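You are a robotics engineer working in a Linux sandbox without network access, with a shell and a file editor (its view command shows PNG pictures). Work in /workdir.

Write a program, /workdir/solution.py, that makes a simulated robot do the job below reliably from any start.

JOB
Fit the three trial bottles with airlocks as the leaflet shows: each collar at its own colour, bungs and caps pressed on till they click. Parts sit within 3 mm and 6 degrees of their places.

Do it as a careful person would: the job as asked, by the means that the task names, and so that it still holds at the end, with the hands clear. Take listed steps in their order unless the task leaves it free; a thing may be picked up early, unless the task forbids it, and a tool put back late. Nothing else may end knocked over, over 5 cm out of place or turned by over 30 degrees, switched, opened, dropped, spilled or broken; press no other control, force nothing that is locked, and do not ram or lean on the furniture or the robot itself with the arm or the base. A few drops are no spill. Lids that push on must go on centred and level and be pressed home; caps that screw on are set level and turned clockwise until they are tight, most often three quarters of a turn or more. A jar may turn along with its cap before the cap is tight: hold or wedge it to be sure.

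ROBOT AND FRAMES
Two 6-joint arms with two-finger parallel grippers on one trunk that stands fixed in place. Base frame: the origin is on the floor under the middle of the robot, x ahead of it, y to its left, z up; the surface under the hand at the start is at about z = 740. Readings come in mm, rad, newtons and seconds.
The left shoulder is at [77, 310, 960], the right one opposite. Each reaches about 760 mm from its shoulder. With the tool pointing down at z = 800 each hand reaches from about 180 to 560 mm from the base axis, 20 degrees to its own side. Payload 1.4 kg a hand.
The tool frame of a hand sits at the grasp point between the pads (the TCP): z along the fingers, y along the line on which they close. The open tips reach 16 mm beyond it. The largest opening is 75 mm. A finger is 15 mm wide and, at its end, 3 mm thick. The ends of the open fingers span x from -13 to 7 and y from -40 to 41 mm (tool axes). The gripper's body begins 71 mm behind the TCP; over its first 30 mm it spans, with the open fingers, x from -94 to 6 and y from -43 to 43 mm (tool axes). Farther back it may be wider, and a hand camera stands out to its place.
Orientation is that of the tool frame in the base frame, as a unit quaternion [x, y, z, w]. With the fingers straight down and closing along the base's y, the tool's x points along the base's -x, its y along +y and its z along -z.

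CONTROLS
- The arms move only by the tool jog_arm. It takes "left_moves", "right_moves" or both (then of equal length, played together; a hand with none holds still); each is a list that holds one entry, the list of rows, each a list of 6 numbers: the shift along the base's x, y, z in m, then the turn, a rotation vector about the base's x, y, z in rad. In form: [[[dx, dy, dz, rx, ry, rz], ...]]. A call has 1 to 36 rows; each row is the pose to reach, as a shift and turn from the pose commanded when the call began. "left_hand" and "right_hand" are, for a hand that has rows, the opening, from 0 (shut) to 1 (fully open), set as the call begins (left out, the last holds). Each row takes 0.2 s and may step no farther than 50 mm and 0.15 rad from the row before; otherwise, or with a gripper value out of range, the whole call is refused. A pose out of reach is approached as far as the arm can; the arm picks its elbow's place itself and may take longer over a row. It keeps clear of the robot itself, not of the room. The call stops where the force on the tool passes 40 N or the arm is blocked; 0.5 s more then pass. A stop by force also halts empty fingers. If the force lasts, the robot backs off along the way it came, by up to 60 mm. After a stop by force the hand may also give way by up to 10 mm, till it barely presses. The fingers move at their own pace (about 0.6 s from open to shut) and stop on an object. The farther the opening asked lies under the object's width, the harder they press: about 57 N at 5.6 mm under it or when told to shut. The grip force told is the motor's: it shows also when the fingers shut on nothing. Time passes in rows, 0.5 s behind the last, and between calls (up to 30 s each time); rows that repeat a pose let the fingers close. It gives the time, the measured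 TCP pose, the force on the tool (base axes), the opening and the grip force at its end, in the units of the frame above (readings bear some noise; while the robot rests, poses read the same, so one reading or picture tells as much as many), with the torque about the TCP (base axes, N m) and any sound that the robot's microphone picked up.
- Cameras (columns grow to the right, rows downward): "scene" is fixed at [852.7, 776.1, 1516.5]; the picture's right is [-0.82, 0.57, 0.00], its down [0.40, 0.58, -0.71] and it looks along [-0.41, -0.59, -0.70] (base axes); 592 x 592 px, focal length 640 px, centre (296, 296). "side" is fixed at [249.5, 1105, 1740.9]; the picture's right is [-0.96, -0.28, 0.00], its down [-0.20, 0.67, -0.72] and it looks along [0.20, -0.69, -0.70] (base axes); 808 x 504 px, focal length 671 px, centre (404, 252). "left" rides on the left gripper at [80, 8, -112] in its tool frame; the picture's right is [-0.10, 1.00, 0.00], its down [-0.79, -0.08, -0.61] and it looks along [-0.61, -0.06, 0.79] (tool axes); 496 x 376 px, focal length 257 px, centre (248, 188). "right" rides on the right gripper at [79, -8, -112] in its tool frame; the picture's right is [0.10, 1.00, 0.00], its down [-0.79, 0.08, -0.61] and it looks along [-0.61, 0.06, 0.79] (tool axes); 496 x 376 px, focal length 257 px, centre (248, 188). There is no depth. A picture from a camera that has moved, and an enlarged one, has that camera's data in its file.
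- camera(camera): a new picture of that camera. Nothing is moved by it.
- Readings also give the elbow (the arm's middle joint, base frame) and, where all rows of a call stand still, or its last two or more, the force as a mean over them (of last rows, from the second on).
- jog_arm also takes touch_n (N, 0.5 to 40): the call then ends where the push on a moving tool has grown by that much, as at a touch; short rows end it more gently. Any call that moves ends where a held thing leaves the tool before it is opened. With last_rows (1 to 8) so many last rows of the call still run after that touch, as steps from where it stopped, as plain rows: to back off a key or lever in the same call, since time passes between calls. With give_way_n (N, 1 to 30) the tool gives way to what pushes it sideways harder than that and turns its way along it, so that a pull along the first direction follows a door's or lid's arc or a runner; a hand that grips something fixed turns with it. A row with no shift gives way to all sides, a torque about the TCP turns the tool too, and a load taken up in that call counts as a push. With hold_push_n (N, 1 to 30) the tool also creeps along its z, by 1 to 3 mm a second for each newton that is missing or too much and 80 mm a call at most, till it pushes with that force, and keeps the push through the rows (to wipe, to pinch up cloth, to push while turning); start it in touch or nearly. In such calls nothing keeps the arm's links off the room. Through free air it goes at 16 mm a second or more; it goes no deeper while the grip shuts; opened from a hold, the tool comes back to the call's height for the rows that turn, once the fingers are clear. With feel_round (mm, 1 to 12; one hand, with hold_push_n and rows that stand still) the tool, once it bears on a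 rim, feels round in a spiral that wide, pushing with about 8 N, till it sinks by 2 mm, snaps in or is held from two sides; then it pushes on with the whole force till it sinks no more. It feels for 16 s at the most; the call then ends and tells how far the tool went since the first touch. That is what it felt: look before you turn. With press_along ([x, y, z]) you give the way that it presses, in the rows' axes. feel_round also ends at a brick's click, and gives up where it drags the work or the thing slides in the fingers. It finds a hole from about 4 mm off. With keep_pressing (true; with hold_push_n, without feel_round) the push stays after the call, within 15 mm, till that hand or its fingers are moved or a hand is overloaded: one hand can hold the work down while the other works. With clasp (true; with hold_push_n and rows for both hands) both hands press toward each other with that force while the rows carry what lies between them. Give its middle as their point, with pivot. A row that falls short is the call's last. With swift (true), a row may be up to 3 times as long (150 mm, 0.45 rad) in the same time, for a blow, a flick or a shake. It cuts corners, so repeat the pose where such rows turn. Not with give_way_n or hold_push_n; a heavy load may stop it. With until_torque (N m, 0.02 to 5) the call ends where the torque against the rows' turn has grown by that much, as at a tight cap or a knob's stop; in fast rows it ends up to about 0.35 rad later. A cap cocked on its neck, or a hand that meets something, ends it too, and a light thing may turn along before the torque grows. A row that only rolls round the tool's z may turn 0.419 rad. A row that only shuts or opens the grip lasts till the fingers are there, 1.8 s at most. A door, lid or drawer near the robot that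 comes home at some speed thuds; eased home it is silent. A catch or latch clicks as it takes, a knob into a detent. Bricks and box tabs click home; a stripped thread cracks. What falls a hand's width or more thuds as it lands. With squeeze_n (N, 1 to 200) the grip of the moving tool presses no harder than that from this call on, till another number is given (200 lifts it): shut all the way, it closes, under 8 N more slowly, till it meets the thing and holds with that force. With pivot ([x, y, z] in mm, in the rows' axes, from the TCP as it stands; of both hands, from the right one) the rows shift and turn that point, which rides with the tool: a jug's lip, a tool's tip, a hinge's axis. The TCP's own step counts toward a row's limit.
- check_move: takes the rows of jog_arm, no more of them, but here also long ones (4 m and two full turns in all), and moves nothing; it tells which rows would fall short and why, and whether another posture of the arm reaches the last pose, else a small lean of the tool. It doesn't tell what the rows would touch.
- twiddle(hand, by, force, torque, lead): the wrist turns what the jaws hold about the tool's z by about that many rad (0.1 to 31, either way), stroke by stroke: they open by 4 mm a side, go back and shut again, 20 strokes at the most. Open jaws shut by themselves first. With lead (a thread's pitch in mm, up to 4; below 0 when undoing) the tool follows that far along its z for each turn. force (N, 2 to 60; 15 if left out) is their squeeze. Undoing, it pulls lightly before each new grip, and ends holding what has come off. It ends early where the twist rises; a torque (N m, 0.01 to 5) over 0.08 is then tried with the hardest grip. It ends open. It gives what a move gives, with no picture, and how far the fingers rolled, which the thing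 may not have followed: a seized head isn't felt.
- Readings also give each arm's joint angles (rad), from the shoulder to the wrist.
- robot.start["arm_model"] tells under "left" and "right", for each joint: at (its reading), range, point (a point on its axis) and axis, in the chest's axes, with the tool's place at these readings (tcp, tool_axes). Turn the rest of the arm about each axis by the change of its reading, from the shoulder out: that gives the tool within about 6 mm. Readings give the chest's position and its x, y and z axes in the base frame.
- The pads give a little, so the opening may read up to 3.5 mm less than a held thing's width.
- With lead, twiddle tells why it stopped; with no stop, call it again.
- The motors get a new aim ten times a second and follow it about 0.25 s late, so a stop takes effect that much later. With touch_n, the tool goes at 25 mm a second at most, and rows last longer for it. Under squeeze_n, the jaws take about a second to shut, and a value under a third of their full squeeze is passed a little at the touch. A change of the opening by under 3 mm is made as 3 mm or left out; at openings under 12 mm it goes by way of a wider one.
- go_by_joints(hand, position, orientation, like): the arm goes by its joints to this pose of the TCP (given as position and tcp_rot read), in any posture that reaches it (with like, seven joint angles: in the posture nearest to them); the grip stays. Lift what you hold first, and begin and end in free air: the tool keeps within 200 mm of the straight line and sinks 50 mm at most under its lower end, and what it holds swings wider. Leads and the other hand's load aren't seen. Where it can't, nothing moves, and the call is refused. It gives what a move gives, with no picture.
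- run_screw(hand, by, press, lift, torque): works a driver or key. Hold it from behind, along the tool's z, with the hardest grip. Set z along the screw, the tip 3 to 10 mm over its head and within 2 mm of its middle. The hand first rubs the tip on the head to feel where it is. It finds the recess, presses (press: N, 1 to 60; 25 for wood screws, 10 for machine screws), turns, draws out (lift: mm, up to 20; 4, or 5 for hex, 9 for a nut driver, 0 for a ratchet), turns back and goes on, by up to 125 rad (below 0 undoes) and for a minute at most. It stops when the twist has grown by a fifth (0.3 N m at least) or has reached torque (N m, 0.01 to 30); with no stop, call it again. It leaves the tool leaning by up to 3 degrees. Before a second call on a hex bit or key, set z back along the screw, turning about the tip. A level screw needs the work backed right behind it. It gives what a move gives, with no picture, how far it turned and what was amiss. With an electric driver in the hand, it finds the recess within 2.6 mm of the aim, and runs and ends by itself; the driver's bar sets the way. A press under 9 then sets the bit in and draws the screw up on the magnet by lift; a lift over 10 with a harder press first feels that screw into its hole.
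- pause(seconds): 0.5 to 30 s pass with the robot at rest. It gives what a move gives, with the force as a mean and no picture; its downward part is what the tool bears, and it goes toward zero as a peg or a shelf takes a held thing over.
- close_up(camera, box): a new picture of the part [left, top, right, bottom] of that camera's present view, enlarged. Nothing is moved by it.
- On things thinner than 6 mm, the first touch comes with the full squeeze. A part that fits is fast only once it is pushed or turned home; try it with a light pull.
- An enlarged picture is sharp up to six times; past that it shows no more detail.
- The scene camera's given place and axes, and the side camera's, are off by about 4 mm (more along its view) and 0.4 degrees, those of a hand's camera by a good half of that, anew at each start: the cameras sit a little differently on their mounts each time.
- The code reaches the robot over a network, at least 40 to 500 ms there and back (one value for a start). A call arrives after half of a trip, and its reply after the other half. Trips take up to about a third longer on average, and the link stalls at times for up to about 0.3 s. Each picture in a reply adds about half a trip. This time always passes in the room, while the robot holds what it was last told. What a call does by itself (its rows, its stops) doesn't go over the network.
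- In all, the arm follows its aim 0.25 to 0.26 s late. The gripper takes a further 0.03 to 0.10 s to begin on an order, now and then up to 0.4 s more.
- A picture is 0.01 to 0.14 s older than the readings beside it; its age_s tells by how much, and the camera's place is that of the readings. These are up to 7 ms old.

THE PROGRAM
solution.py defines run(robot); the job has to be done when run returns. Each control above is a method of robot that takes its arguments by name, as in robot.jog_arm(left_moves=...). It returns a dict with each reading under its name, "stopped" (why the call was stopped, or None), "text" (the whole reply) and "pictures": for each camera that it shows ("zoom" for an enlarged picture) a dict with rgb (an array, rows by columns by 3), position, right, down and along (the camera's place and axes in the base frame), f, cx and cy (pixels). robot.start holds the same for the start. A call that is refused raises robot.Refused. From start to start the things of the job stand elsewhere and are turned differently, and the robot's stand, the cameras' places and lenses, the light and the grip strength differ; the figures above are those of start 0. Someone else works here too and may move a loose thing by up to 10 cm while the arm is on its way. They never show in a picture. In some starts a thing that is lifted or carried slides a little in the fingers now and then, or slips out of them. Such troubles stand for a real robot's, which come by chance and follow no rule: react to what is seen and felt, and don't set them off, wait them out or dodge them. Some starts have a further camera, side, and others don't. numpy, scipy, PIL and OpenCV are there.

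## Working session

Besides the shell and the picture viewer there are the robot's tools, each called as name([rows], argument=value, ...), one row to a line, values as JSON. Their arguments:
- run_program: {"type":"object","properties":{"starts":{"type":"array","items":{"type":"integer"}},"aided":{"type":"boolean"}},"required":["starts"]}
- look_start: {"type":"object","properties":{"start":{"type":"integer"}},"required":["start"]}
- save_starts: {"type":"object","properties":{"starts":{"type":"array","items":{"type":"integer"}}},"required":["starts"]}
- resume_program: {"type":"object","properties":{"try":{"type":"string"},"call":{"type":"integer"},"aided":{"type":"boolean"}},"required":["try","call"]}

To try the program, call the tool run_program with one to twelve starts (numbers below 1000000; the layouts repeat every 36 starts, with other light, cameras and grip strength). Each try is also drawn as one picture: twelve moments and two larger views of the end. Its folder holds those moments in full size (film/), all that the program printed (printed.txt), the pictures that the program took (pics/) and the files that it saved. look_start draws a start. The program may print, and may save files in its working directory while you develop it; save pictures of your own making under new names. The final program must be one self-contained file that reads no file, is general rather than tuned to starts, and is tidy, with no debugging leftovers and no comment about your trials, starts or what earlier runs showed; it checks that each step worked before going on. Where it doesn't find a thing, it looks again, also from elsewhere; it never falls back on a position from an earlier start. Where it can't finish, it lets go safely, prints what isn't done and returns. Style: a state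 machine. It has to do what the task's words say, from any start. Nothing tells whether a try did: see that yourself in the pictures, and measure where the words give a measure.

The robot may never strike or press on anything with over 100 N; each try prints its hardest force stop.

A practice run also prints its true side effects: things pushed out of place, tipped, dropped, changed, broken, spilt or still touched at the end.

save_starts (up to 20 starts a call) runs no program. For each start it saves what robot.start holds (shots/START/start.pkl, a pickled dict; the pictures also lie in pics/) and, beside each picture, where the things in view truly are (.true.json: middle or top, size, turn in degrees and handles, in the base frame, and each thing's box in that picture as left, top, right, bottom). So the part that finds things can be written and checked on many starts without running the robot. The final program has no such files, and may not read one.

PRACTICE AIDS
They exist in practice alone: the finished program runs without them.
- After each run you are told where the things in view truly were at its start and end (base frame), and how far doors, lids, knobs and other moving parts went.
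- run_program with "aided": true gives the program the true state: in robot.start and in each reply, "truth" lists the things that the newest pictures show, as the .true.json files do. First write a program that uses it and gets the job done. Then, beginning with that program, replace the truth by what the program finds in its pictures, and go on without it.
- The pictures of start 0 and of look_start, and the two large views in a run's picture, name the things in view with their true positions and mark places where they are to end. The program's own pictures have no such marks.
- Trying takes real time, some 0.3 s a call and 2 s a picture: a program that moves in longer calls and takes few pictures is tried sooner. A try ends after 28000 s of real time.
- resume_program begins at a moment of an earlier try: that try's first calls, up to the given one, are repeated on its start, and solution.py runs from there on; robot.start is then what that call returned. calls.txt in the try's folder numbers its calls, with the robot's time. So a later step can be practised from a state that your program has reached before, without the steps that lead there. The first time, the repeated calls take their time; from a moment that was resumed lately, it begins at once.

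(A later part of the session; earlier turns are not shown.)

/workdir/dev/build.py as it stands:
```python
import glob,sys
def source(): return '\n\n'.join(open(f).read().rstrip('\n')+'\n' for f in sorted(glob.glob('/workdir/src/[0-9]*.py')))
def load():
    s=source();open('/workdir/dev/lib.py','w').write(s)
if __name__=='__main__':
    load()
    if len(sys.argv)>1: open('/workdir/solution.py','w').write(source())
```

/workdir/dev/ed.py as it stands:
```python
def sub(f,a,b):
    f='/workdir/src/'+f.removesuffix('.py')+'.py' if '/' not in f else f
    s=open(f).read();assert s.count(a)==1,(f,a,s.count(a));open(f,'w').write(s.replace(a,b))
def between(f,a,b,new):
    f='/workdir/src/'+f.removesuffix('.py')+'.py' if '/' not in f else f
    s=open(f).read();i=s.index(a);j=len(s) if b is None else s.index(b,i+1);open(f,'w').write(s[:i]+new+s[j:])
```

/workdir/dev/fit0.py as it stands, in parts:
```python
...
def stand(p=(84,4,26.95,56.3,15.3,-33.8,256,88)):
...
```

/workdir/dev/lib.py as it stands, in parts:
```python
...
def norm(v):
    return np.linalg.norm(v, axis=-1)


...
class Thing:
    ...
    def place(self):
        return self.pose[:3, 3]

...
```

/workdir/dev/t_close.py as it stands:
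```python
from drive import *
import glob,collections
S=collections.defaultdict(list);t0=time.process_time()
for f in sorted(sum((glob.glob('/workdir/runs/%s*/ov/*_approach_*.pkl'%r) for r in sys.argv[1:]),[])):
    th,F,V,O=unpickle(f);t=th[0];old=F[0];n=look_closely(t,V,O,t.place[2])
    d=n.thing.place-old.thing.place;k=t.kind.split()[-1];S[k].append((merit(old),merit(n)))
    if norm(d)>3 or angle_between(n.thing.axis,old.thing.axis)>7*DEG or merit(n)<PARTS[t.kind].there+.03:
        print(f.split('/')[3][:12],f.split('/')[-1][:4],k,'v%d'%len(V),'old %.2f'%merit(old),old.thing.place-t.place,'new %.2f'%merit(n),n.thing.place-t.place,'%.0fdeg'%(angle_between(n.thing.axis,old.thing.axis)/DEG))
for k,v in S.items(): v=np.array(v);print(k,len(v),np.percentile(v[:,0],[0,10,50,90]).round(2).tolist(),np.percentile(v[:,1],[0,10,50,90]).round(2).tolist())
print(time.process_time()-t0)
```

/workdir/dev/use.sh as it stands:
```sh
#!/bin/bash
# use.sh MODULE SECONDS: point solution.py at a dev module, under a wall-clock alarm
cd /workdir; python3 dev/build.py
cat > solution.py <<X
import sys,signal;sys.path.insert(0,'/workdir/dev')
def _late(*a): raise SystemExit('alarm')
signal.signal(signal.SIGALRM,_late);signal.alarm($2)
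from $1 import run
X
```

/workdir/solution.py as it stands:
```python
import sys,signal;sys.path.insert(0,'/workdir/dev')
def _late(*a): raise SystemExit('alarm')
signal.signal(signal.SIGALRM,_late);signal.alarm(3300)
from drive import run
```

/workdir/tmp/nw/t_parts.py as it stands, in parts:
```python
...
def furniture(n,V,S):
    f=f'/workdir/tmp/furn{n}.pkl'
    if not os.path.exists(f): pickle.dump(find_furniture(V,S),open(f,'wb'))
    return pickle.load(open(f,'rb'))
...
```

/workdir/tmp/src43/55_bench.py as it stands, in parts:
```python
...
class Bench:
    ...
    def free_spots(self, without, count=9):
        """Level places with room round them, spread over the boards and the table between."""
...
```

```bash
cd /workdir; cat src/50_finding.py
```

```text
# ---------------------------------------------------------------------------------------------
# Finding things
# ---------------------------------------------------------------------------------------------

# Each colour's bounds in hue (degrees), saturation and value.
COLOURS = {
    "red label": ((-20, 13), (0.2, 1), (95, 256)), "yellow label": ((42, 65), (0.4, 1), (90, 256)),
    "green label": ((85, 175), (0.16, 1), (70, 256)), "brown": ((0, 34), (0.28, 0.8), (25, 170)),
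    "wood": ((26, 50), (0.2, 0.6), (135, 256)), "orange": ((17, 36), (0.62, 1), (150, 256)),
    "red": ((-18, 12), (0.42, 1), (110, 256)), "yellow": ((40, 62), (0.6, 1), (110, 256)),
    "green": ((95, 165), (0.3, 1), (70, 256)), "blue": ((200, 245), (0.25, 1), (70, 256)),
    "amber": ((-25, 22), (0.55, 1), (0, 115))}
PLAN_CELL, PLAN_CORNER, PLAN_SIZE = 3.0, np.array([0.0, -600.0]), (360, 540)
PLAN_CELLS = PLAN_CORNER + PLAN_CELL * np.stack(np.indices(PLAN_SIZE), -1)


def standing_out(view, image, table, steps):
    """By how much an image exceeds both its surroundings and its level on the bare table."""
    level = np.median(image[table]) if table.any() else np.median(image)
    width = 2 * int(np.clip(42 * view.scale(view.on_level(view.size / 2, TABLE_TOP)), 20, 120)) + 1
    around = cv2.medianBlur(np.clip((image - level) * steps, 0, 255).astype(np.uint8), width)
    return image - level - around / steps


def coloured(view, colour):
    """The mask of the pixels that have a named colour."""
    hue, saturation, value = view.hsv
    if colour in COLOURS:
        hues, saturations, values = COLOURS[colour]
        return (((hue - hues[0]) % 360 < hues[1] - hues[0]) & (saturation >= saturations[0])
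                & (saturation <= saturations[1]) & (value >= values[0]) & (value < values[1]))
    red, green, blue = cv2.split(np.log(view.smooth + 4))
    table = (value > 90) & (saturation < 0.17)
    if colour == "white":
        return (standing_out(view, blue, table, 250) > 0.1) & (saturation < 0.22)
    tint = cv2.GaussianBlur(1.5 * green - red - 0.5 * blue, (0, 0), 1.2)
    return (standing_out(view, tint, table, 1000) > 0.03) & (value > 70) & (saturation < 0.45)


def plan_of(views, colour, level):
    """For each cell of a plan at some level, the share of the views that show a colour there."""
    cells, total = np.dstack([PLAN_CELLS, np.full(PLAN_SIZE, level)]), 0
    for view in views:
        marks = np.dstack([coloured(view, colour), view.hsv[2] > 45]).astype(np.float32)
        total = total + sample(marks, view.project(cells))
    return total[..., 0] / np.maximum(total[..., 1], np.maximum(total[..., 0], 1))


def plan_guess(views, patches, headings, allowed=True):
    """The pose on the table at which patches of (colour, xs, ys, height, weight) match best."""
    half = int(max(np.hypot(np.abs(xs).max(), np.abs(ys).max()) for _, xs, ys, _, _ in patches) / PLAN_CELL) + 1
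    patterns = {}
    for colour, xs, ys, height, weight in patches:
        pattern = patterns.setdefault((colour, height), np.zeros((2 * half + 1,) * 2, np.float32))
        patch = pattern[tuple(slice(*np.int32(np.round(np.array(ends) / PLAN_CELL + half + 0.5)))
                              for ends in (xs, ys))]
        patch += weight / patch.size
    plans = {(colour, height): plan_of(views, colour, TABLE_TOP + height) for colour, height in patterns}
    guesses = []
    for heading in headings:
        turning = cv2.getRotationMatrix2D((half, half), heading / DEG, 1)
        scores = allowed * sum(cv2.filter2D(plans[key], -1, cv2.warpAffine(pattern, turning, pattern.shape),
                                            borderType=cv2.BORDER_CONSTANT) for key, pattern in patterns.items())
        guesses.append((scores.max(), *PLAN_CELLS.reshape(-1, 2)[scores.argmax()], heading))
    _, x, y, heading = max(guesses)
    return leaning([x, y, TABLE_TOP], heading)


def find_stand(view, guess=None, lean=0.0, carried=()):
    """The stand's Fit in a view whose camera may lean by `lean`, or None. `carried` is in its frame."""
    if guess is None:
        patches = [("brown", (-126, 126), (-22, 42), 30, 1)] + [
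            (f"{colour} label", (x - 28, x + 28), (y - 8, y + 8), 30, 1) for colour, (x, y, _) in LABELS.items()]
        guess = Thing("stand", STAND, plan_guess([view], patches, np.arange(0, 360, 4) * DEG) @ shift(15 * UP))
    leans = np.linspace(-lean, lean, 1 + 2 * int(np.ceil(lean / (3.5 * DEG))))
    guesses = [guess.at(nudge(guess.pose, np.r_[farther * (guess.place - view.eye), x, y, heading]))
               for farther in (leans if lean else (-0.015, 0, 0.015)) for x in leans for y in leans
               for heading in np.array([-1.7, 0, 1.7]) * DEG]
    others = [thing.at(guess.pose @ thing.pose) for thing in carried]
    seen = best_fit(guesses, [view], 9, leeway(10, 3 * DEG), (3, 2.5, 2, 1.5, 1.5, 1, 1), others)
    return seen if seen.match > 0.5 and seen.seen > 600 else None


def on_table(stand, view):
    """The stand set level on the table, where a view shows its top."""
    top = view.on_level(view.project(apply(stand.pose, 15 * UP)), TABLE_TOP + 30)
    return stand.at(leaning(top - 15 * UP, np.arctan2(stand.pose[1, 0], stand.pose[0, 0])))


def find_furniture(views, stand):
    """The two boards, the rack, the leaflet and the other kit's things."""
    def settled(kind, shape, pose):
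        coarse = [view.around(pose[:3, 3], shape.bound + 20, 0.6) for view in views
                  if view.shows(apply(pose, shape.corners)).any()]
        shifts = np.pad(square(7) * 2.0, ((0, 0), (0, 1)))
        guess = max((best_shift(Thing(kind, shape, pose @ turn(UP, heading)), shifts, coarse)
                     for heading in np.arange(-3, 4, 1.5) * DEG), key=lambda thing: thing.score)
        return fit(guess, leeway((4, 4, 0.5), (1e-4, 1e-4, DEG)), views, (4, 3, 2, 1.5, 1), [stand]).thing

    def near(x, y):
        return norm(PLAN_CELLS - stand.place[:2] - [x, y]) < 190

    headings, found = np.arange(-21, 22, 3) * DEG, []
    for shape, side in ((LEFT_BOARD, 1), (RIGHT_BOARD, -1)):
        x, y, _ = shape.corners.max(0)
        patches = [("wood", (-x, x), (-y, y), 10, 2), ("wood", (-x - 24, x + 24), (-y - 24, y + 24), 10, -1.3)]
        found.append(settled("board", shape, plan_guess(views, patches, headings, near(0, 280 * side)) @ shift(5 * UP)))
    found.append(Thing("rack", RACK, found[1].pose @ RACK_ON_BOARD))
    patches = []
    for colour, up, ys in (("brown", 46, (-199, -75)), ("brown", 36, (-35, 35)), ("brown", 220, (90, 180)),
                           ("blue", 48, (-106, -88)), ("blue", 48, (-146, -128)), ("blue", 48, (-186, -168))):
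        x, _, z = apply(LEAFLET_FACE, up * EX)
        patches.append((colour, (x - 6, x + 6), ys, z, 1))
    found.append(settled("leaflet", LEAFLET, plan_guess(views, patches, headings, near(230, 20))))
    patches = [("orange", (-27, 27), (-27, 27), 12, 2), ("red", (255, 295), (-20, 20), 6, 1),
               ("green label", (-110, 270), (50, 110), 0, 1)]
    ring = settled("kit", OTHER_KIT[1][0], plan_guess(views, patches, [0], near(-40, 500)) @ shift(7 * UP))
    return found + [Thing("kit", shape, shift(ring.place * [1, 1, 0] + TABLE_TOP * UP + place))
                    for shape, place in OTHER_KIT]


def solid(things):
    """Those things whose shapes are known well enough to tell what they hide."""
    return [thing for thing in things if thing.kind != "kit"]


def resting(kind, place, heading, tilt):
    """A part with its lowest point on the level of a place."""
    thing = Thing(kind, PARTS[kind].shape, leaning(place, heading, tilt))
    radius, height = thing.shape.start.T
    return thing.at(shift(max(radius * np.sin(tilt) - height * np.cos(tilt)) * UP) @ thing.pose)


def flipped(thing):
    """A part turned end for end, with its widest section staying in place."""
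    radii, heights = thing.shape.start.T
    wide = heights[radii > 0.9 * radii.max()]
    return thing.at(thing.pose @ shift((wide.min() + wide.max()) * UP) @ turn(EX, np.pi))


def close_views(views, thing, radius, scale, count=5):
    """The sharpest views that show a thing, cut down to its surroundings."""
    showing = [view for view in views if view.shows(apply(thing.pose, thing.shape.fill[::5])).mean() > 0.4]
    showing.sort(key=lambda view: -view.scale(thing.place))
    return [view.around(thing.place, thing.shape.bound + radius, scale) for view in showing[:count]]


def recognise(kind, view, marks, pixel, views, others):
    """The part of this kind that best fits the marked blob round a pixel of one view."""
    part, guesses = PARTS[kind], []
    bound, middle = part.shape.bound, view.on_level(pixel, TABLE_TOP + 5 + part.shape.height / 2)
    scale = 24 / bound
    coarse = view.around(middle, 1.8 * bound, scale, marks)
    for tilt in np.array(part.tilts) * DEG:
        for heading in np.linspace(0, 2 * np.pi, int(20 * np.sin(tilt) + 1.5), endpoint=False):
            guess = resting(kind, (TABLE_TOP + 5) * UP, heading, tilt)
            guess.pose[:3, 3] = view.on_level(pixel, guess.place[2])
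            guesses.append(coarse.slide(guess, 0.55 * bound + 3, others))
    guesses.sort(key=lambda guess: -guess.score)
    guesses = guesses[:7] + [guess for guess in guesses[7:] if guess.axis[2] > 0.999]
    coarse = close_views(views, guesses[0], 45, scale)
    towards = (view.eye - middle) / (view.eye - middle)[2]
    guesses = sorted((best_shift(guess, np.arange(-12, 36, 1.2 / scale)[:, None] * towards, coarse, others)
                      for guess in guesses), key=lambda guess: -guess.score)
    thing = laid_down(guesses[:3], views, others)
    thing.score -= np.interp(hovering(thing, others), (-20, -10, 0, 12), (0.3, 0.1, 0, 0.12))
    return thing


def laid_down(guesses, views, others):
    """The part that fits best from these guesses, resting on what is beneath it, and scored."""
    seen = refine(guesses, views, others)
    near = close_views(views, seen.thing, 25, 70 / seen.thing.shape.bound)
    if near:
        seen = fit(grounded(seen.thing, others), leeway((6, 6, 0.3), 2 * DEG), near, (2, 1.5, 1), others)
    return Thing(seen.thing.kind, seen.thing.shape, seen.thing.pose, merit(seen) - buried(seen.thing, others))


def buried(thing, others):
    """The share of a part, leaving out its foot, that would lie inside other solids."""
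    fill = thing.shape.fill
    points = apply(thing.pose, fill[fill[:, 2] > -0.15 * thing.shape.height])
    return sum((other.distance(points) < -3).mean() for other in others
               if other.kind in ("rack", "leaflet", "stand", "bottle"))


def refine(guesses, views, others):
    """The best Fit of a part from these guesses, also trying it the other way up."""
    shape, prior = guesses[0].shape, leeway(5, 12 * DEG)
    near = close_views(views, guesses[0], 25, 70 / shape.bound)
    if not near:
        return Fit(guesses[0], 0, 0, None)
    reaches = np.array([3, 2.2, 1.6, 1.2, 0.8]) * max(shape.bound / 30, 0.8)
    best = max((fit(guess, prior, near, reaches, others) for guess in guesses), key=merit)
    margin = 0.06 + 1.5 * foot_sign(best.thing, near, others)
    if margin < 0 or (best.thing.axis[2] < 0.8 and shape is not COLLAR):
        other = fit(flipped(best.thing), prior, near, reaches, others)
        return other if merit(other) > merit(best) + margin else best
    return best


def foot_sign(thing, views, others):
    """For parts whose outline is much the same either way up, the evidence that the foot is at the right end."""
    test = {"bell": mouth_sign, "body": stem_sign}.get(thing.kind)
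    return test(thing, views, others) if test else 0.0


def stem_sign(body, views, others):
    """The evidence that a body's stem is at its foot, from the side views that show both ends."""
    down = shift((STEM.height - BODY.height) / 2 * UP)
    stems = [Thing("stem", STEM, end.pose @ down) for end in (body, flipped(body))]
    sign = 0.0
    for view in views:
        if all(view.shows(stem.corners, others).mean() > 0.6 for stem in stems):
            coarse = view.around(body.place, 75, 2.5)
            slides = square(int((1 + view.doubt) * coarse.scale(body.place)))
            foot, head = (coarse.agreement(stem, slides, others).max() for stem in stems)
            sign += (foot - head) * norm(np.cross(unit(view.eye - body.place), body.axis)) ** 4
    return sign


def mouth_sign(bell, views, others):
    """The evidence that a bell's mouth is at its foot: that end looks darker than its rim and the wall."""
    sign = 0.0
    for view, end in itertools.product(views, (-1, 1)):
        face, rim = (apply(bell.pose, circle_points(end * BELL.height / 2 * UP, radius, 2)[0]) for radius in (3.5, 8.8))
        facing = end * unit(view.eye - face.mean(0)) @ bell.axis
        if facing > 0.2 and view.shows(face, others).all():
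            white = min(np.percentile(sample(view.hsv[2], view.project(points)), 75)
                        for points in (rim, apply(bell.pose, BELL.fill)))
            sign += end * facing * (np.median(sample(view.hsv[2], view.project(face))) / (white + 1) - 0.55)
    return sign


def look_closely(thing, views, others, level):
    """The Fit of a part that lies about where it is thought to, from a near first view.

    Fits are the less likely, the farther from this level their middle is.
    """
    bound, towards = thing.shape.bound, unit(views[0].eye - thing.place)
    coarse = views[0].around(thing.place, bound + 20, 30 / bound)
    tipping = 26 * DEG * unit(np.cross(UP, thing.axis)) * (thing.axis[2] < 0.99)
    guesses = [max((coarse.slide(thing.at(nudge(thing.pose, np.r_[nearer * towards, turns])), 13, others)
                    for nearer in (-7, 0, 7)), key=lambda guess: guess.score)
               for turns in np.vstack([np.zeros(3), 9 * DEG * np.eye(3), -9 * DEG * np.eye(3), tipping, -tipping])]
    guesses = [coarse.slide(thing, 13, others)] + sorted(guesses, key=lambda guess: -guess.score)[:3]
    fits = [fit(refine([guess], views, others).thing, leeway(3, 5 * DEG), views, (1, 0.7, 0.5), others)
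            for guess in guesses]
    return max(fits, key=lambda seen: merit(seen) - 0.0004 * min((seen.thing.place[2] - level) ** 2, 300)
               - 0.1 * angle_between(seen.thing.axis, thing.axis).clip(0, 0.5))


def grounded(thing, others):
    """A part stood straight if it nearly is, and let down on what lies just beneath it."""
    if thing.axis[2] > np.cos(3 * DEG):
        thing = thing.at(shift(thing.place))
    gap = hovering(thing, others)
    return thing.at(shift(-gap * UP) @ thing.pose) if abs(gap) < 15 else thing


def hovering(thing, others):
    """How far a part would have to sink to rest on the table, a board, the rack or the stand."""
    points, gaps = apply(thing.pose, thing.shape.surface(5)), []
    for border in (-7, -2, 4):
        levels = np.full(len(points), TABLE_TOP)
        for support in (other for other in others if other.kind in ("board", "rack", "stand")):
            local, top = apply(inverse(support.pose), points), support.corners[:, 2].max()
            above = (abs(local[:, :2]) < support.shape.corners.max(0)[:2] + border).all(1)
            levels = np.where(above & (thing.place[2] > top - 5), np.maximum(levels, top), levels)
        gaps.append((points[:, 2] - levels).min())
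    return min(gaps, key=abs)


def merit(seen):
    """A fit's match, less where few edges were in sight."""
    return seen.match * seen.seen / (seen.seen + seen.thing.shape.bound)


def erase(marks, view, thing, border=4):
    """Unmark the pixels that a thing covers."""
    if ((thing.corners - view.eye) @ view.pose[:3, 2]).min() > 20:
        hull = cv2.convexHull(np.int32(view.project(thing.corners)))
        cv2.fillConvexPoly(marks, hull, 0)
        cv2.polylines(marks, [hull], True, 0, int(2 * border * view.scale(thing.place)) + 1)


def likeliest_blob(views, marks, part, bounds):
    """The marked blob that is most like a whole part: its view's number, middle and pixels."""
    best, likeness = None, 0.1
    for k, view in enumerate(views):
        _, labels, stats, middles = cv2.connectedComponentsWithStats(marks[k])
        for i in np.flatnonzero(stats[1:, 4] > 25) + 1:
            place, (left, top, width, height, area) = view.on_level(middles[i], TABLE_TOP + 20), stats[i]
            share = area / view.scale(place) ** 2 / part.area
            whole = min(left, top, *(view.size - [left + width, top + height])) > 0
            rank = min(share, 1, 9 / share ** 2) * min(view.scale(place), 1.5) * (1 if whole else 0.5)
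            if rank > likeness and (place[:2] > bounds[0]).all() and (place[:2] < bounds[1]).all():
                best, likeness = (k, middles[i], labels == i), rank
    return best


def find_parts(wanted, views, known, bounds, hints=()):
    """Parts of the wanted kinds (a list, with repeats) that the known things don't account for.

    The hints are tried first, then the coloured blobs. Doubtful finds make up what is missing.
    """
    wanted, found, doubtful = list(wanted), [], []

    def take(thing, doubt=False):
        """Count a find in if it is wanted, is clear enough, and isn't one of those found before."""
        new = (thing.kind in wanted and thing.score > PARTS[thing.kind].sure / (1 + doubt)
               and all(norm(other.place - thing.place) > 9 and other.distance(thing.place) > 8 * doubt
                       for other in found))
        if new:
            found.append(thing)
            wanted.remove(thing.kind)
        return new

    for hint in hints:
        take(laid_down([hint], views, solid(known + found)))
    for colour in dict.fromkeys(part.colour for kind, part in PARTS.items() if kind in wanted):
        marks = [cv2.morphologyEx(coloured(view, colour).astype(np.uint8), cv2.MORPH_OPEN, np.ones((2, 2)))
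                 for view in views]
        for (view, mask), thing in itertools.product(zip(views, marks), known + found):
            if thing.kind not in ("board", "rack") and (colour != "amber" or thing.kind in ("stand", "bottle")):
                erase(mask, view, thing)
        for _ in range(4 * sum(PARTS[kind].colour == colour for kind in wanted) + 3):
            kinds = [kind for kind in dict.fromkeys(wanted) if PARTS[kind].colour == colour]
            blob = likeliest_blob(views, marks, PARTS[kinds[0]], bounds) if kinds else None
            if blob is None:
                break
            k, pixel, pixels = blob
            thing = max((recognise(kind, views[k], marks[k], pixel, views, solid(known + found)) for kind in kinds),
                        key=lambda thing: thing.score)
            if take(thing):
                for view, mask in zip(views, marks):
                    erase(mask, view, thing)
            else:
                doubtful.append(thing)
            if thing not in found or marks[k][pixels].mean() > 0.7:
                marks[k][pixels] = 0
    for thing in sorted(doubtful, key=lambda thing: -thing.score):
        take(thing, doubt=True)
    return found
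```

```bash
cd /workdir/dev; cat > e.py <<'X'
from ed import *
between('55_bench','    def free_spots(self','        boards = self.furniture[:2]','''    def free_spots(self, without, count=10):
        """Level places with room round them, on the boards and the table between, to both sides of the stand."""
''')
between('55_bench','        chosen = []\n        while len(chosen) < count',None,'''        chosen, least, left = [], without.shape.radius + 12, spots[:, 1] > self.stand.place[1]
        while len(chosen) < count and room.max() > least:
            chosen.append(spots[np.argmax(room + 100 * (room > least) * (left == len(chosen) % 2))])
            room[norm(spots - chosen[-1]) < 65] = 0
        return chosen
''')
X
python3 e.py; tail -8 ../src/55_bench.py; sleep 420; cat ../tmp/ty.txt
```

```text
        spots[:, 2] += 10 * (inside > 0)
        others = [thing for thing in self.things() if thing.kind != "board" and thing is not without]
        room = np.minimum(abs(inside) + 8, clearance((spots + 10 * UP)[:, None], 0, others, 70.0))
        chosen, least, left = [], without.shape.radius + 12, spots[:, 1] > self.stand.place[1]
        while len(chosen) < count and room.max() > least:
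            chosen.append(spots[np.argmax(room + 100 * (room > least) * (left == len(chosen) % 2))])
            room[norm(spots - chosen[-1]) < 65] = 0
        return chosen
    044_start79 0484 [ 7.   9.6 -1. ] m 0.27 0.53 v3  was [ 2.8  3.  -0.3]
tint 94 xy [0.84, 1.56, 2.45] >3: 1 z 0.92+-1.06 merit [0.26, 0.28, 0.41] 486s
```

```bash
cd /workdir/dev; python3 build.py; cat data.py | head -30; (timeout 560 python3 t_close.py 041 042 044 > ../tmp/tc.txt 2>&1 &); ls ../tmp/furn*.pkl | tr '\n' ' '
```

```text
from util import *
from lib import *
import os
def draw(v,th,others=(),s=2,im=None,col=(0,255,0),step=1.0):
    if im is None: im=cv2.resize(v.rgb,None,fx=s,fy=s,interpolation=cv2.INTER_CUBIC)
    for u in v.outline(th,step,others)[1]: cv2.circle(im,(int(u[0]*s),int(u[1]*s)),1,col,-1)
    return im
def crop(im,u,r,out=300): return cv2.resize(cv2.getRectSubPix(im,(int(2*r),int(2*r)),(float(u[0]),float(u[1]))),(out,out),interpolation=cv2.INTER_AREA)
DIRS={int(d.split('start')[1].split('/')[0])%36:d for d in sorted(glob.glob('/workdir/runs/*/data.pkl')) if int(d.split('/')[3][:3])>=16}
def loadrun(n):
    keep,S,arms,se=pickle.load(open(DIRS[n],'rb'));V=[]
    for c,pic,pose,scr in keep:
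        v=View(pic,pose);v.screens=scr+TRUNK;v.cam=c;v.doubt=3.0 if c=='scene' else 4.5;v.full=pic['f']<258 or (c=='scene' and abs(pic['cx']-296)<1 and abs(pic['cy']-296)<1);V.append(v)
    return V,Thing('stand',STAND,S),arms
def plan(V,z,x0,x1,y0,y1,s):
    g=np.stack(np.meshgrid(np.arange(x1,x0,-1/s),np.arange(y1,y0,-1/s),indexing='ij'),-1);g=np.dstack([g,np.full(g.shape[:2],z)]);out=np.zeros(g.shape,'uint8')
    for v in sorted(V,key=lambda v:not v.full):
        u=v.project(g);m=((u>1)&(u<v.size-1)).all(-1);out[m]=cv2.remap(v.rgb,(u-.5).astype('f'),None,cv2.INTER_LINEAR)[m]
    for x in range(int(x0//100*100+100),int(x1),100): r=int((x1-x)*s);cv2.line(out,(0,r),(10,r),(255,0,0));cv2.putText(out,str(x),(12,r+4),0,.4,(255,0,0))
    for y in range(int(y0//100*100+100),int(y1),100): c=int((y1-y)*s);cv2.line(out,(c,0),(c,10),(255,0,0));cv2.putText(out,str(y),(c-12,22),0,.4,(255,0,0))
    return out
../tmp/furn1.pkl ../tmp/furn10.pkl ../tmp/furn12.pkl ../tmp/furn21.pkl ../tmp/furn25.pkl ../tmp/furn3.pkl ../tmp/furn31.pkl ../tmp/furn4.pkl ../tmp/furn5.pkl ../tmp/furn8.pkl ../tmp/furn9.pkl 
```

```bash
cd /workdir/dev; timeout 560 python3 t_parts.py 1 10 12 21 25 3 31 4 5 8 9 2>&1 | cut -c1-420; cat ../tmp/tc.txt | cut -c1-200
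```

```text
1 65.9s [31] 18
   bott 0.57; bott 0.51; bott 0.61; red  0.66; yell 0.64; gree 0.67; bung 0.56 ?[355. 410. 753.] 0; bung 0.56; bell 0.60; bell 0.65; bell 0.55; bung 0.57; body 0.39; body 0.39; body 0.48; cap 0.72 ?[433. -63. 755.] 1; cap 0.67 ?[ 377. -134.  752.] 22; cap 0.69
10 74.3s [33] 18
   bott 0.58 ![7. 0. 0.] 0/0; bott 0.64; bott 0.54; red  0.57; yell 0.63; gree 0.59; bung 0.59; bell 0.65; bell 0.58; bung 0.51; bell 0.65; bung 0.59 ?[425. 360. 755.] 65; body 0.38; body 0.44; body 0.34; cap 0.67 ?[ 422. -174.  757.] 4; cap 0.71 ?[406. -63. 756.] 1; cap 0.61
12 46.0s [24] 18
   bott 0.61 ![ 8. -0. -0.] 0/0; bott 0.59 ![ 7. -1. -0.] 0/0; bott 0.60; red  0.63; yell 0.63; gree 0.63; bell 0.53; bung 0.53 ?[334. 439. 752.] 0; bell 0.64; bung 0.61 ![4. 6. 1.] 0/0; bell 0.58; bung 0.56; body 0.40 ![ 3.  5. -9.] 0/0; body 0.46; body 0.35; cap 0.67 ?[336. -19. 746.] 1; cap 0.72; cap 0.71 ?[ 459. -143.  756.] 3
21 43.5s [23] 18
   bott 0.51; bott 0.55; bott 0.57; red  0.64; yell 0.62; gree 0.62; bung 0.60 ?[378. 316. 762.] 0; bung 0.60; bell 0.67; bell 0.60; bung 0.51; bell 0.69; body 0.39; body 0.41; body 0.42; cap 0.61; cap 0.69 ?[ 330. -170.  745.] 1; cap 0.74 ?[ 337. -233.  747.] 2
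25 55.3s [25] 18
   bott 0.54; bott 0.47; bott 0.62; red  0.64; yell 0.64; gree 0.67; bung 0.60 ?[402. 411. 763.] 0; bung 0.62; bell 0.67; bell 0.63; bell 0.65; bung 0.65; body 0.50; body 0.42; body 0.34; cap 0.73 ?[441. -70. 757.] 3; cap 0.72; cap 0.70 ?[ 355. -112.  747.] 3
3 45.2s [22] 18
   bott 0.56 ![7. 2. 1.] 90/90; bott 0.54; bott 0.59; red  0.65; yell 0.67; gree 0.59; bung 0.56 ![5. 5. 1.] 0/0; bung 0.54; bung 0.53 ?[309. 341. 752.] 0; bell 0.62; bell 0.65; bell 0.54; body 0.40; body 0.41; body 0.36; cap 0.68 ?[ 411. -228.  756.] 2; cap 0.64; cap 0.70 ?[ 299. -245.  747.] 3
31 61.8s [27] 18
   bott 0.57; bott 0.58; bott 0.58 ![ 2.  6. -1.] 68/67; red  0.60; yell 0.65; gree 0.59; bell 0.68; bell 0.67; bung 0.57; bung 0.61 ?[368. 267. 754.] 61; bell 0.72; bung 0.57; body 0.44; body 0.43; body 0.32; cap 0.69 ?[ 475. -207.  756.] 1; cap 0.75; cap 0.64 ?[ 362. -156.  746.] 1
4 51.6s [22] 18
   bott 0.59; bott 0.46; bott 0.48; red  0.69; yell 0.65; gree 0.64; bell 0.64; bung 0.56 ?[238. 443. 752.] 0; bell 0.64; bell 0.60; bung 0.58; bung 0.61; body 0.34; body 0.45; body 0.35; cap 0.63 ?[290. -77. 756.] 1; cap 0.71; cap 0.62 ?[ 310. -188.  756.] 1
5 52.7s [25] 18
   bott 0.60; bott 0.58; bott 0.62; red  0.67; yell 0.61; gree 0.68; bell 0.59; bell 0.63; bung 0.57; bell 0.59; bung 0.60; bung 0.63 ?[348. 240. 762.] 0; body 0.38; body 0.33; body 0.43; cap 0.71 ?[ 433. -263.  756.] 0; cap 0.67; cap 0.76 ?[ 289. -319.  746.] 1
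8 97.0s [45] 18
   bott 0.52; bott 0.53; red  0.62; yell 0.70; gree 0.66; bung 0.59 ?[391. 355. 762.] 1; bung 0.61; bung 0.55; bell 0.61; bell 0.70; bell 0.59; body 0.45; body 0.42; cap 0.69; cap 0.72 ?[ 432. -113.  756.] 0; cap 0.66 ?[ 363. -119.  746.] 0; bott 0.30 ![  2.  17. -10.] 69/46; body 0.16
9 89.8s [39] 18
   bott 0.51; bott 0.53; bott 0.51; red  0.61; yell 0.66; gree 0.68 ![5. 4. 1.] 0/0; bung 0.61; bell 0.64; bell 0.66; bell 0.65; bung 0.63; bung 0.54 ?[454. 290. 760.] 120; body 0.45; body 0.41; body 0.37; cap 0.66 ?[ 348. -184.  746.] 0; cap 0.72 ?[ 440. -212.  756.] 0; cap 0.71
041_start54 0323 bung v2 old 0.13 [-6.7 -0.9 -4.4] new 0.13 [-6.7 -0.9 -4.4] 0deg
041_start54 0504 body v2 old 0.31 [ 0.5 -2.6  1.8] new 0.37 [ 0.5 -6.2  3.1] 2deg
041_start59 0505 bell v2 old 0.17 [ 9.1 -1.2 -7.7] new 0.17 [ 9.1 -1.2 -7.7] 0deg
041_start62 0434 body v2 old 0.44 [-3.8  0.9  5.3] new 0.48 [-0.1  1.3  1.3] 0deg
041_start71 0080 bottle v1 old 0.12 [ -3.7  -5.6 -14.4] new 0.12 [ -3.7  -5.6 -14.4] 0deg
bottle 41 [0.12, 0.42, 0.49, 0.55] [0.12, 0.42, 0.49, 0.55]
collar 34 [0.64, 0.66, 0.72, 0.81] [0.64, 0.66, 0.72, 0.81]
bung 39 [0.13, 0.66, 0.71, 0.74] [0.13, 0.66, 0.71, 0.74]
body 46 [0.31, 0.36, 0.41, 0.46] [0.32, 0.36, 0.44, 0.53]
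bell 37 [0.17, 0.63, 0.75, 0.83] [0.17, 0.63, 0.75, 0.83]
cap 36 [0.64, 0.73, 0.78, 0.83] [0.64, 0.73, 0.78, 0.83]
208.66665632000002
```

```bash
cd /workdir; echo '{"verbose":["insert","press","pick","release"]}' > tmp/cfg.json; dev/use.sh drive 3300; cat dev/s.py; du -sh runs/0[0-3]* | sort -h | tail -3
```

```text
"""Short summary of runs: s.py NNN"""
import sys,glob,re
for d in sorted(glob.glob('/workdir/runs/%s*'%sys.argv[1])):
    try: L=open(d+'/out.txt').read().split('\n')
    except OSError: continue
    print('==',d.split('/')[-1]);line=[];looks=0;last=None;st=None
    for l in L:
        m=re.match(r'(\w+) call (\d+)',l)
        if m:
            st=m[1];call=m[2]
            if st=='pick': line.append('%s%s:%s'%(last[0],call,last[1]));looks=0
            if st in('release',): line[-1]+='/%d'%looks
            if st in('survey','search','put_down','set_aside'): line.append('<%s>'%st)
        m=re.match(r'\s+route (?:\w+ )?(\w+) \[.*\] t(\d+) (\w)\w+ cost (\S+) slant (\d+)',l)
        if m: last=(m[1][:3],'%s%s%s'%(m[3],m[5],'t'+m[2] if int(m[2])>8 else ''))
        if l.startswith('    fit') and st in('align','insert'): looks+=1
        if l.startswith('##'): line.append('\n   !!%s %s %s\n'%(call,st,l[3:].replace('Trying again: ','')))
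        if l.startswith('END'): line.append('\n'+l)
    print(' '.join(line))
840M	runs/029_start1
920M	runs/038_start70
959M	runs/031_start31
```

run_program(starts=[115,116,119,121,122,123], aided=true)

```text
start 115: the program ran to its end; ended at 1306 s after 725 calls; force stops 0; side effects: none; picture: runs/045_start115/film.png
truly, at the start (base frame, mm): trial bottle stand middle [473.0, 154.0, 755.0], turned -78.0 degrees; amber bottle middle [613.0, 531.0, 800.0], turned -95.0 degrees; red collar middle [532.0, 464.0, 755.0], turned -4.0 degrees; airlock body middle [515.0, -179.0, 781.0], turned -145.0 degrees; airlock bell middle [449.0, -17.0, 763.0], turned 164.0 degrees; amber bottle middle [648.0, 451.0, 800.0], turned 104.0 degrees; yellow collar middle [514.0, 377.0, 755.0], turned -95.0 degrees; airlock body middle [667.0, -225.0, 771.0], turned 88.0 degrees; airlock bell middle [445.0, -129.0, 763.0], turned 156.0 degrees; amber bottle middle [623.0, 341.0, 800.0], turned -140.0 degrees; green collar middle [541.0, 552.0, 755.0], turned -126.0 degrees; airlock body middle [677.0, -178.0, 771.0], turned 177.0 degrees; airlock bell middle [654.0, -31.0, 753.0], turned -172.0 degrees; bung middle [429.0, 537.0, 763.0], turned 90.0 degrees; airlock cap middle [359.0, -55.0, 745.0], turned -34.0 degrees; bung middle [441.0, 464.0, 763.0], turned -95.0 degrees
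truly, at the end (base frame, mm): trial bottle stand middle [473.0, 154.0, 755.0], turned -78.0 degrees; amber bottle middle [459.0, 237.0, 800.0], turned -143.0 degrees; red collar middle [459.0, 237.0, 835.0], turned -36.0 degrees; airlock body middle [496.0, 72.0, 872.0], turned -118.0 degrees; airlock bell middle [475.0, 154.0, 882.0], turned 176.0 degrees; amber bottle middle [496.0, 73.0, 800.0], turned 87.0 degrees; yellow collar middle [477.0, 156.0, 835.0], turned -127.0 degrees; airlock body middle [476.0, 155.0, 872.0], turned 87.0 degrees; airlock bell middle [496.0, 71.0, 882.0], turned 168.0 degrees; amber bottle middle [476.0, 155.0, 800.0], turned -157.0 degrees; green collar middle [496.0, 72.0, 835.0], turned -158.0 degrees; airlock body middle [459.0, 237.0, 872.0], turned -156.0 degrees; airlock bell middle [458.0, 237.0, 882.0], turned -115.0 degrees; bung middle [459.0, 237.0, 850.0], turned 58.0 degrees; airlock cap middle [459.0, 237.0, 901.0], turned -37.0 degrees; bung middle [496.0, 73.0, 850.0], turned -158.0 degrees

start 116: the program ran to its end; ended at 1467 s after 887 calls; force stops 0; side effects: none; picture: runs/045_start116/film.png
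truly, at the start (base frame, mm): trial bottle stand middle [430.0, 192.0, 755.0], turned 145.0 degrees; amber bottle middle [721.0, 587.0, 765.0], turned 107.0 degrees; red collar middle [480.0, 490.0, 755.0], turned -152.0 degrees; airlock body middle [583.0, -115.0, 785.0], turned -138.0 degrees; airlock bell middle [649.0, -92.0, 750.0], turned 101.0 degrees; amber bottle middle [691.0, 482.0, 766.0], turned 99.0 degrees; yellow collar middle [494.0, 363.0, 755.0], turned -91.0 degrees; airlock body middle [509.0, -143.0, 781.0], turned 156.0 degrees; airlock bell middle [433.0, -172.0, 763.0], turned 67.0 degrees; amber bottle middle [684.0, 330.0, 791.0], turned -162.0 degrees; green collar middle [553.0, 528.0, 755.0], turned -59.0 degrees; airlock body middle [459.0, -241.0, 771.0], turned 159.0 degrees; airlock bell middle [416.0, 11.0, 753.0], turned 175.0 degrees; bung middle [416.0, 519.0, 762.0], turned -91.0 degrees; airlock cap middle [428.0, -45.0, 755.0], turned -90.0 degrees; bung middle [395.0, 442.0, 762.0], turned -43.0 degrees
truly, at the end (base frame, mm): trial bottle stand middle [430.0, 192.0, 755.0], turned 145.0 degrees; amber bottle middle [428.0, 188.0, 800.0], turned -143.0 degrees; red collar middle [497.0, 140.0, 835.0], turned 156.0 degrees; airlock body middle [583.0, -115.0, 785.0], turned -138.0 degrees; airlock bell middle [649.0, -92.0, 750.0], turned 101.0 degrees; amber bottle middle [498.0, 140.0, 800.0], turned 178.0 degrees; yellow collar middle [428.0, 187.0, 835.0], turned 173.0 degrees; airlock body middle [498.0, 140.0, 872.0], turned -178.0 degrees; airlock bell middle [433.0, -172.0, 763.0], turned 67.0 degrees; amber bottle middle [358.0, 238.0, 800.0], turned -74.0 degrees; green collar middle [358.0, 238.0, 835.0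], turned 11.0 degrees; airlock body middle [428.0, 187.0, 872.0], turned -162.0 degrees; airlock bell middle [416.0, 11.0, 753.0], turned 175.0 degrees; bung middle [358.0, 238.0, 850.0], turned -140.0 degrees; airlock cap middle [428.0, -45.0, 755.0], turned -90.0 degrees; bung middle [428.0, 188.0, 850.0], turned -96.0 degrees
Trying again: the bottle is not in the grip.
Trying again: the bottle sits badly in the grip.
Trying again: no body is in reach.
Trying again: no body is in reach.
Trying again: no body is in reach.
Trying again: no body was found.
Trying again: no body is in reach.
Trying again: no body is in reach.
Trying again: no body was found.
Trying again: no body was found.
Trying again: no body was found.
Not done: the body at the green label.
Not done: the bell at the red label.
Not done: the bell at the yellow label.
Not done: the bell at the green label.
Not done: the cap at the red label.
Not done: the cap at the yellow label.
Not done: the cap at the green label.

start 119: the program ran to its end; ended at 1295 s after 773 calls; force stops 0; side effects: none; picture: runs/045_start119/film.png
truly, at the start (base frame, mm): trial bottle stand middle [446.0, 125.0, 755.0], turned 157.0 degrees; amber bottle middle [590.0, 487.0, 800.0], turned -173.0 degrees; red collar middle [482.0, 399.0, 755.0], turned -85.0 degrees; airlock body middle [470.0, -44.0, 771.0], turned 12.0 degrees; airlock bell middle [548.0, -294.0, 753.0], turned -100.0 degrees; amber bottle middle [567.0, 407.0, 800.0], turned -85.0 degrees; yellow collar middle [488.0, 306.0, 755.0], turned -168.0 degrees; airlock body middle [555.0, -42.0, 771.0], turned -165.0 degrees; airlock bell middle [301.0, -259.0, 753.0], turned 30.0 degrees; amber bottle middle [589.0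, 221.0, 766.0], turned 6.0 degrees; green collar middle [475.0, 479.0, 755.0], turned -85.0 degrees; airlock body middle [472.0, -251.0, 781.0], turned 158.0 degrees; airlock bell middle [622.0, -83.0, 753.0], turned -56.0 degrees; bung middle [404.0, 492.0, 762.0], turned -118.0 degrees; airlock cap middle [334.0, -105.0, 755.0], turned 14.0 degrees; bung middle [297.0, 430.0, 752.0], turned -64.0 degrees
truly, at the end (base frame, mm): trial bottle stand middle [446.0, 125.0, 755.0], turned 157.0 degrees; amber bottle middle [445.0, 122.0, 800.0], turned 150.0 degrees; red collar middle [523.0, 90.0, 835.0], turned -123.0 degrees; airlock body middle [445.0, 121.0, 872.0], turned 36.0 degrees; airlock bell middle [444.0, 121.0, 882.0], turned -107.0 degrees; amber bottle middle [522.0, 89.0, 800.0], turned -125.0 degrees; yellow collar middle [445.0, 123.0, 835.0], turned 171.0 degrees; airlock body middle [522.0, 89.0, 872.0], turned -158.0 degrees; airlock bell middle [522.0, 89.0, 882.0], turned 69.0 degrees; amber bottle middle [366.0, 155.0, 800.0], turned 9.0 degrees; green collar middle [365.0, 155.0, 835.0], turned -1.0 degrees; airlock body middle [366.0, 156.0, 872.0], turned -167.0 degrees; airlock bell middle [367.0, 155.0, 882.0], turned -34.0 degrees; bung middle [366.0, 155.0, 850.0], turned -169.0 degrees; airlock cap middle [366.0, 156.0, 901.0], turned 52.0 degrees; bung middle [522.0, 89.0, 850.0], turned -149.0 degrees
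Trying again: the bottle slipped out of the grip.

start 121: the program ran to its end; ended at 1533 s after 838 calls; force stops 0; side effects: none; picture: runs/045_start121/film.png
truly, at the start (base frame, mm): trial bottle stand middle [415.0, 99.0, 755.0], turned 153.0 degrees; amber bottle middle [632.0, 500.0, 765.0], turned 87.0 degrees; red collar middle [422.0, 390.0, 755.0], turned -86.0 degrees; airlock body middle [478.0, -88.0, 781.0], turned -53.0 degrees; airlock bell middle [410.0, -29.0, 750.0], turned 0.0 degrees; amber bottle middle [490.0, 408.0, 800.0], turned 89.0 degrees; yellow collar middle [427.0, 310.0, 755.0], turned -86.0 degrees; airlock body middle [485.0, -293.0, 771.0], turned -121.0 degrees; airlock bell middle [439.0, -299.0, 750.0], turned -2.0 degrees; amber bottle middle [609.0, 325.0, 765.0], turned -71.0 degrees; green collar middle [394.0, 457.0, 755.0], turned 13.0 degrees; airlock body middle [396.0, -98.0, 781.0], turned 4.0 degrees; airlock bell middle [290.0, -186.0, 750.0], turned 87.0 degrees; bung middle [310.0, 460.0, 762.0], turned 138.0 degrees; airlock cap middle [337.0, -106.0, 755.0], turned 110.0 degrees; bung middle [283.0, 397.0, 752.0], turned 125.0 degrees
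truly, at the end (base frame, mm): trial bottle stand middle [415.0, 99.0, 755.0], turned 153.0 degrees; amber bottle middle [487.0, 56.0, 800.0], turned 20.0 degrees; red collar middle [487.0, 57.0, 835.0], turned -131.0 degrees; airlock body middle [412.0, 97.0, 872.0], turned 0.0 degrees; airlock bell middle [412.0, 97.0, 882.0], turned 172.0 degrees; amber bottle middle [413.0, 97.0, 800.0], turned 46.0 degrees; yellow collar middle [414.0, 97.0, 835.0], turned 139.0 degrees; airlock body middle [339.0, 135.0, 872.0], turned -90.0 degrees; airlock bell middle [338.0, 135.0, 882.0], turned 88.0 degrees; amber bottle middle [339.0, 136.0, 800.0], turned -98.0 degrees; green collar middle [338.0, 135.0, 835.0], turned -54.0 degrees; airlock body middle [487.0, 56.0, 872.0], turned 16.0 degrees; airlock bell middle [487.0, 56.0, 882.0], turned -88.0 degrees; bung middle [339.0, 136.0, 850.0], turned 82.0 degrees; airlock cap middle [339.0, 135.0, 901.0], turned 141.0 degrees; bung middle [413.0, 97.0, 850.0], turned 37.0 degrees
Trying again: the green collar is not where it was.
Trying again: the bell is not where it was.

start 122: the program ran to its end; ended at 1325 s after 761 calls; force stops 0; side effects: none; picture: runs/045_start122/film.png
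truly, at the start (base frame, mm): trial bottle stand middle [490.0, 206.0, 755.0], turned -77.0 degrees; amber bottle middle [512.0, 589.0, 800.0], turned 162.0 degrees; red collar middle [412.0, 511.0, 755.0], turned -93.0 degrees; airlock body middle [421.0, 3.0, 781.0], turned -160.0 degrees; airlock bell middle [387.0, -172.0, 763.0], turned 161.0 degrees; amber bottle middle [497.0, 507.0, 800.0], turned -93.0 degrees; yellow collar middle [401.0, 401.0, 755.0], turned 111.0 degrees; airlock body middle [320.0, -194.0, 771.0], turned 23.0 degrees; airlock bell middle [566.0, -138.0, 753.0], turned -101.0 degrees; amber bottle middle [588.0, 421.0, 765.0], turned -95.0 degrees; green collar middle [420.0, 578.0, 755.0], turned -8.0 degrees; airlock body middle [258.0, -18.0, 771.0], turned -58.0 degrees; airlock bell middle [480.0, -190.0, 750.0], turned -173.0 degrees; bung middle [247.0, 592.0, 752.0], turned -111.0 degrees; airlock cap middle [319.0, -51.0, 755.0], turned 21.0 degrees; bung middle [307.0, 538.0, 762.0], turned 121.0 degrees
truly, at the end (base frame, mm): trial bottle stand middle [491.0, 206.0, 755.0], turned -77.0 degrees; amber bottle middle [512.0, 124.0, 800.0], turned 115.0 degrees; red collar middle [477.0, 289.0, 835.0], turned -20.0 degrees; airlock body middle [476.0, 288.0, 872.0], turned -134.0 degrees; airlock bell middle [513.0, 124.0, 882.0], turned -175.0 degrees; amber bottle middle [476.0, 288.0, 800.0], turned -110.0 degrees; yellow collar middle [497.0, 207.0, 835.0], turned 94.0 degrees; airlock body middle [496.0, 207.0, 872.0], turned 72.0 degrees; airlock bell middle [475.0, 287.0, 882.0], turned 105.0 degrees; amber bottle middle [495.0, 207.0, 800.0], turned 8.0 degrees; green collar middle [512.0, 125.0, 835.0],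 turned -70.0 degrees; airlock body middle [513.0, 124.0, 872.0], turned -2.0 degrees; airlock bell middle [495.0, 206.0, 882.0], turned -61.0 degrees; bung middle [476.0, 288.0, 850.0], turned -174.0 degrees; airlock cap middle [476.0, 288.0, 901.0], turned 63.0 degrees; bung middle [495.0, 207.0, 850.0], turned 71.0 degrees

start 123: the program ran to its end; ended at 1465 s after 765 calls; force stops 0; side effects: none; picture: runs/045_start123/film.png
truly, at the start (base frame, mm): trial bottle stand middle [464.0, 110.0, 755.0], turned 170.0 degrees; amber bottle middle [531.0, 495.0, 800.0], turned -160.0 degrees; red collar middle [438.0, 407.0, 755.0], turned 86.0 degrees; airlock body middle [582.0, -280.0, 771.0], turned 123.0 degrees; airlock bell middle [640.0, -117.0, 750.0], turned 81.0 degrees; amber bottle middle [557.0, 418.0, 800.0], turned -85.0 degrees; yellow collar middle [474.0, 301.0, 755.0], turned -167.0 degrees; airlock body middle [468.0, -261.0, 771.0], turned -5.0 degrees; airlock bell middle [578.0, -21.0, 750.0], turned 173.0 degrees; amber bottle middle [564.0, 336.0, 800.0], turned -85.0 degrees; green collar middle [466.0, 491.0, 755.0], turned -85.0 degrees; airlock body middle [487.0, -100.0, 766.0], turned 85.0 degrees; airlock bell middle [288.0, -150.0, 753.0], turned 93.0 degrees; bung middle [311.0, 516.0, 752.0], turned -95.0 degrees; airlock cap middle [437.0, -64.0, 755.0], turned -123.0 degrees; bung middle [292.0, 408.0, 752.0], turned -11.0 degrees
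truly, at the end (base frame, mm): trial bottle stand middle [464.0, 110.0, 755.0], turned 170.0 degrees; amber bottle middle [380.0, 122.0, 800.0], turned 145.0 degrees; red collar middle [547.0, 91.0, 835.0], turned 46.0 degrees; airlock body middle [463.0, 107.0, 872.0], turned -146.0 degrees; airlock bell middle [546.0, 90.0, 882.0], turned 104.0 degrees; amber bottle middle [546.0, 91.0, 800.0], turned -126.0 degrees; yellow collar middle [462.0, 106.0, 835.0], turned 171.0 degrees; airlock body middle [380.0, 122.0, 872.0], turned 44.0 degrees; airlock bell middle [464.0, 107.0, 882.0], turned -117.0 degrees; amber bottle middle [463.0, 107.0, 800.0], turned -124.0 degrees; green collar middle [381.0, 123.0, 835.0], turned -65.0 degrees; airlock body middle [546.0, 91.0, 872.0], turned 139.0 degrees; airlock bell middle [380.0, 122.0, 882.0], turned 129.0 degrees; bung middle [380.0, 122.0, 850.0], turned -73.0 degrees; airlock cap middle [463.0, 107.0, 901.0], turned -102.0 degrees; bung middle [463.0, 107.0, 850.0], turned -96.0 degrees
```

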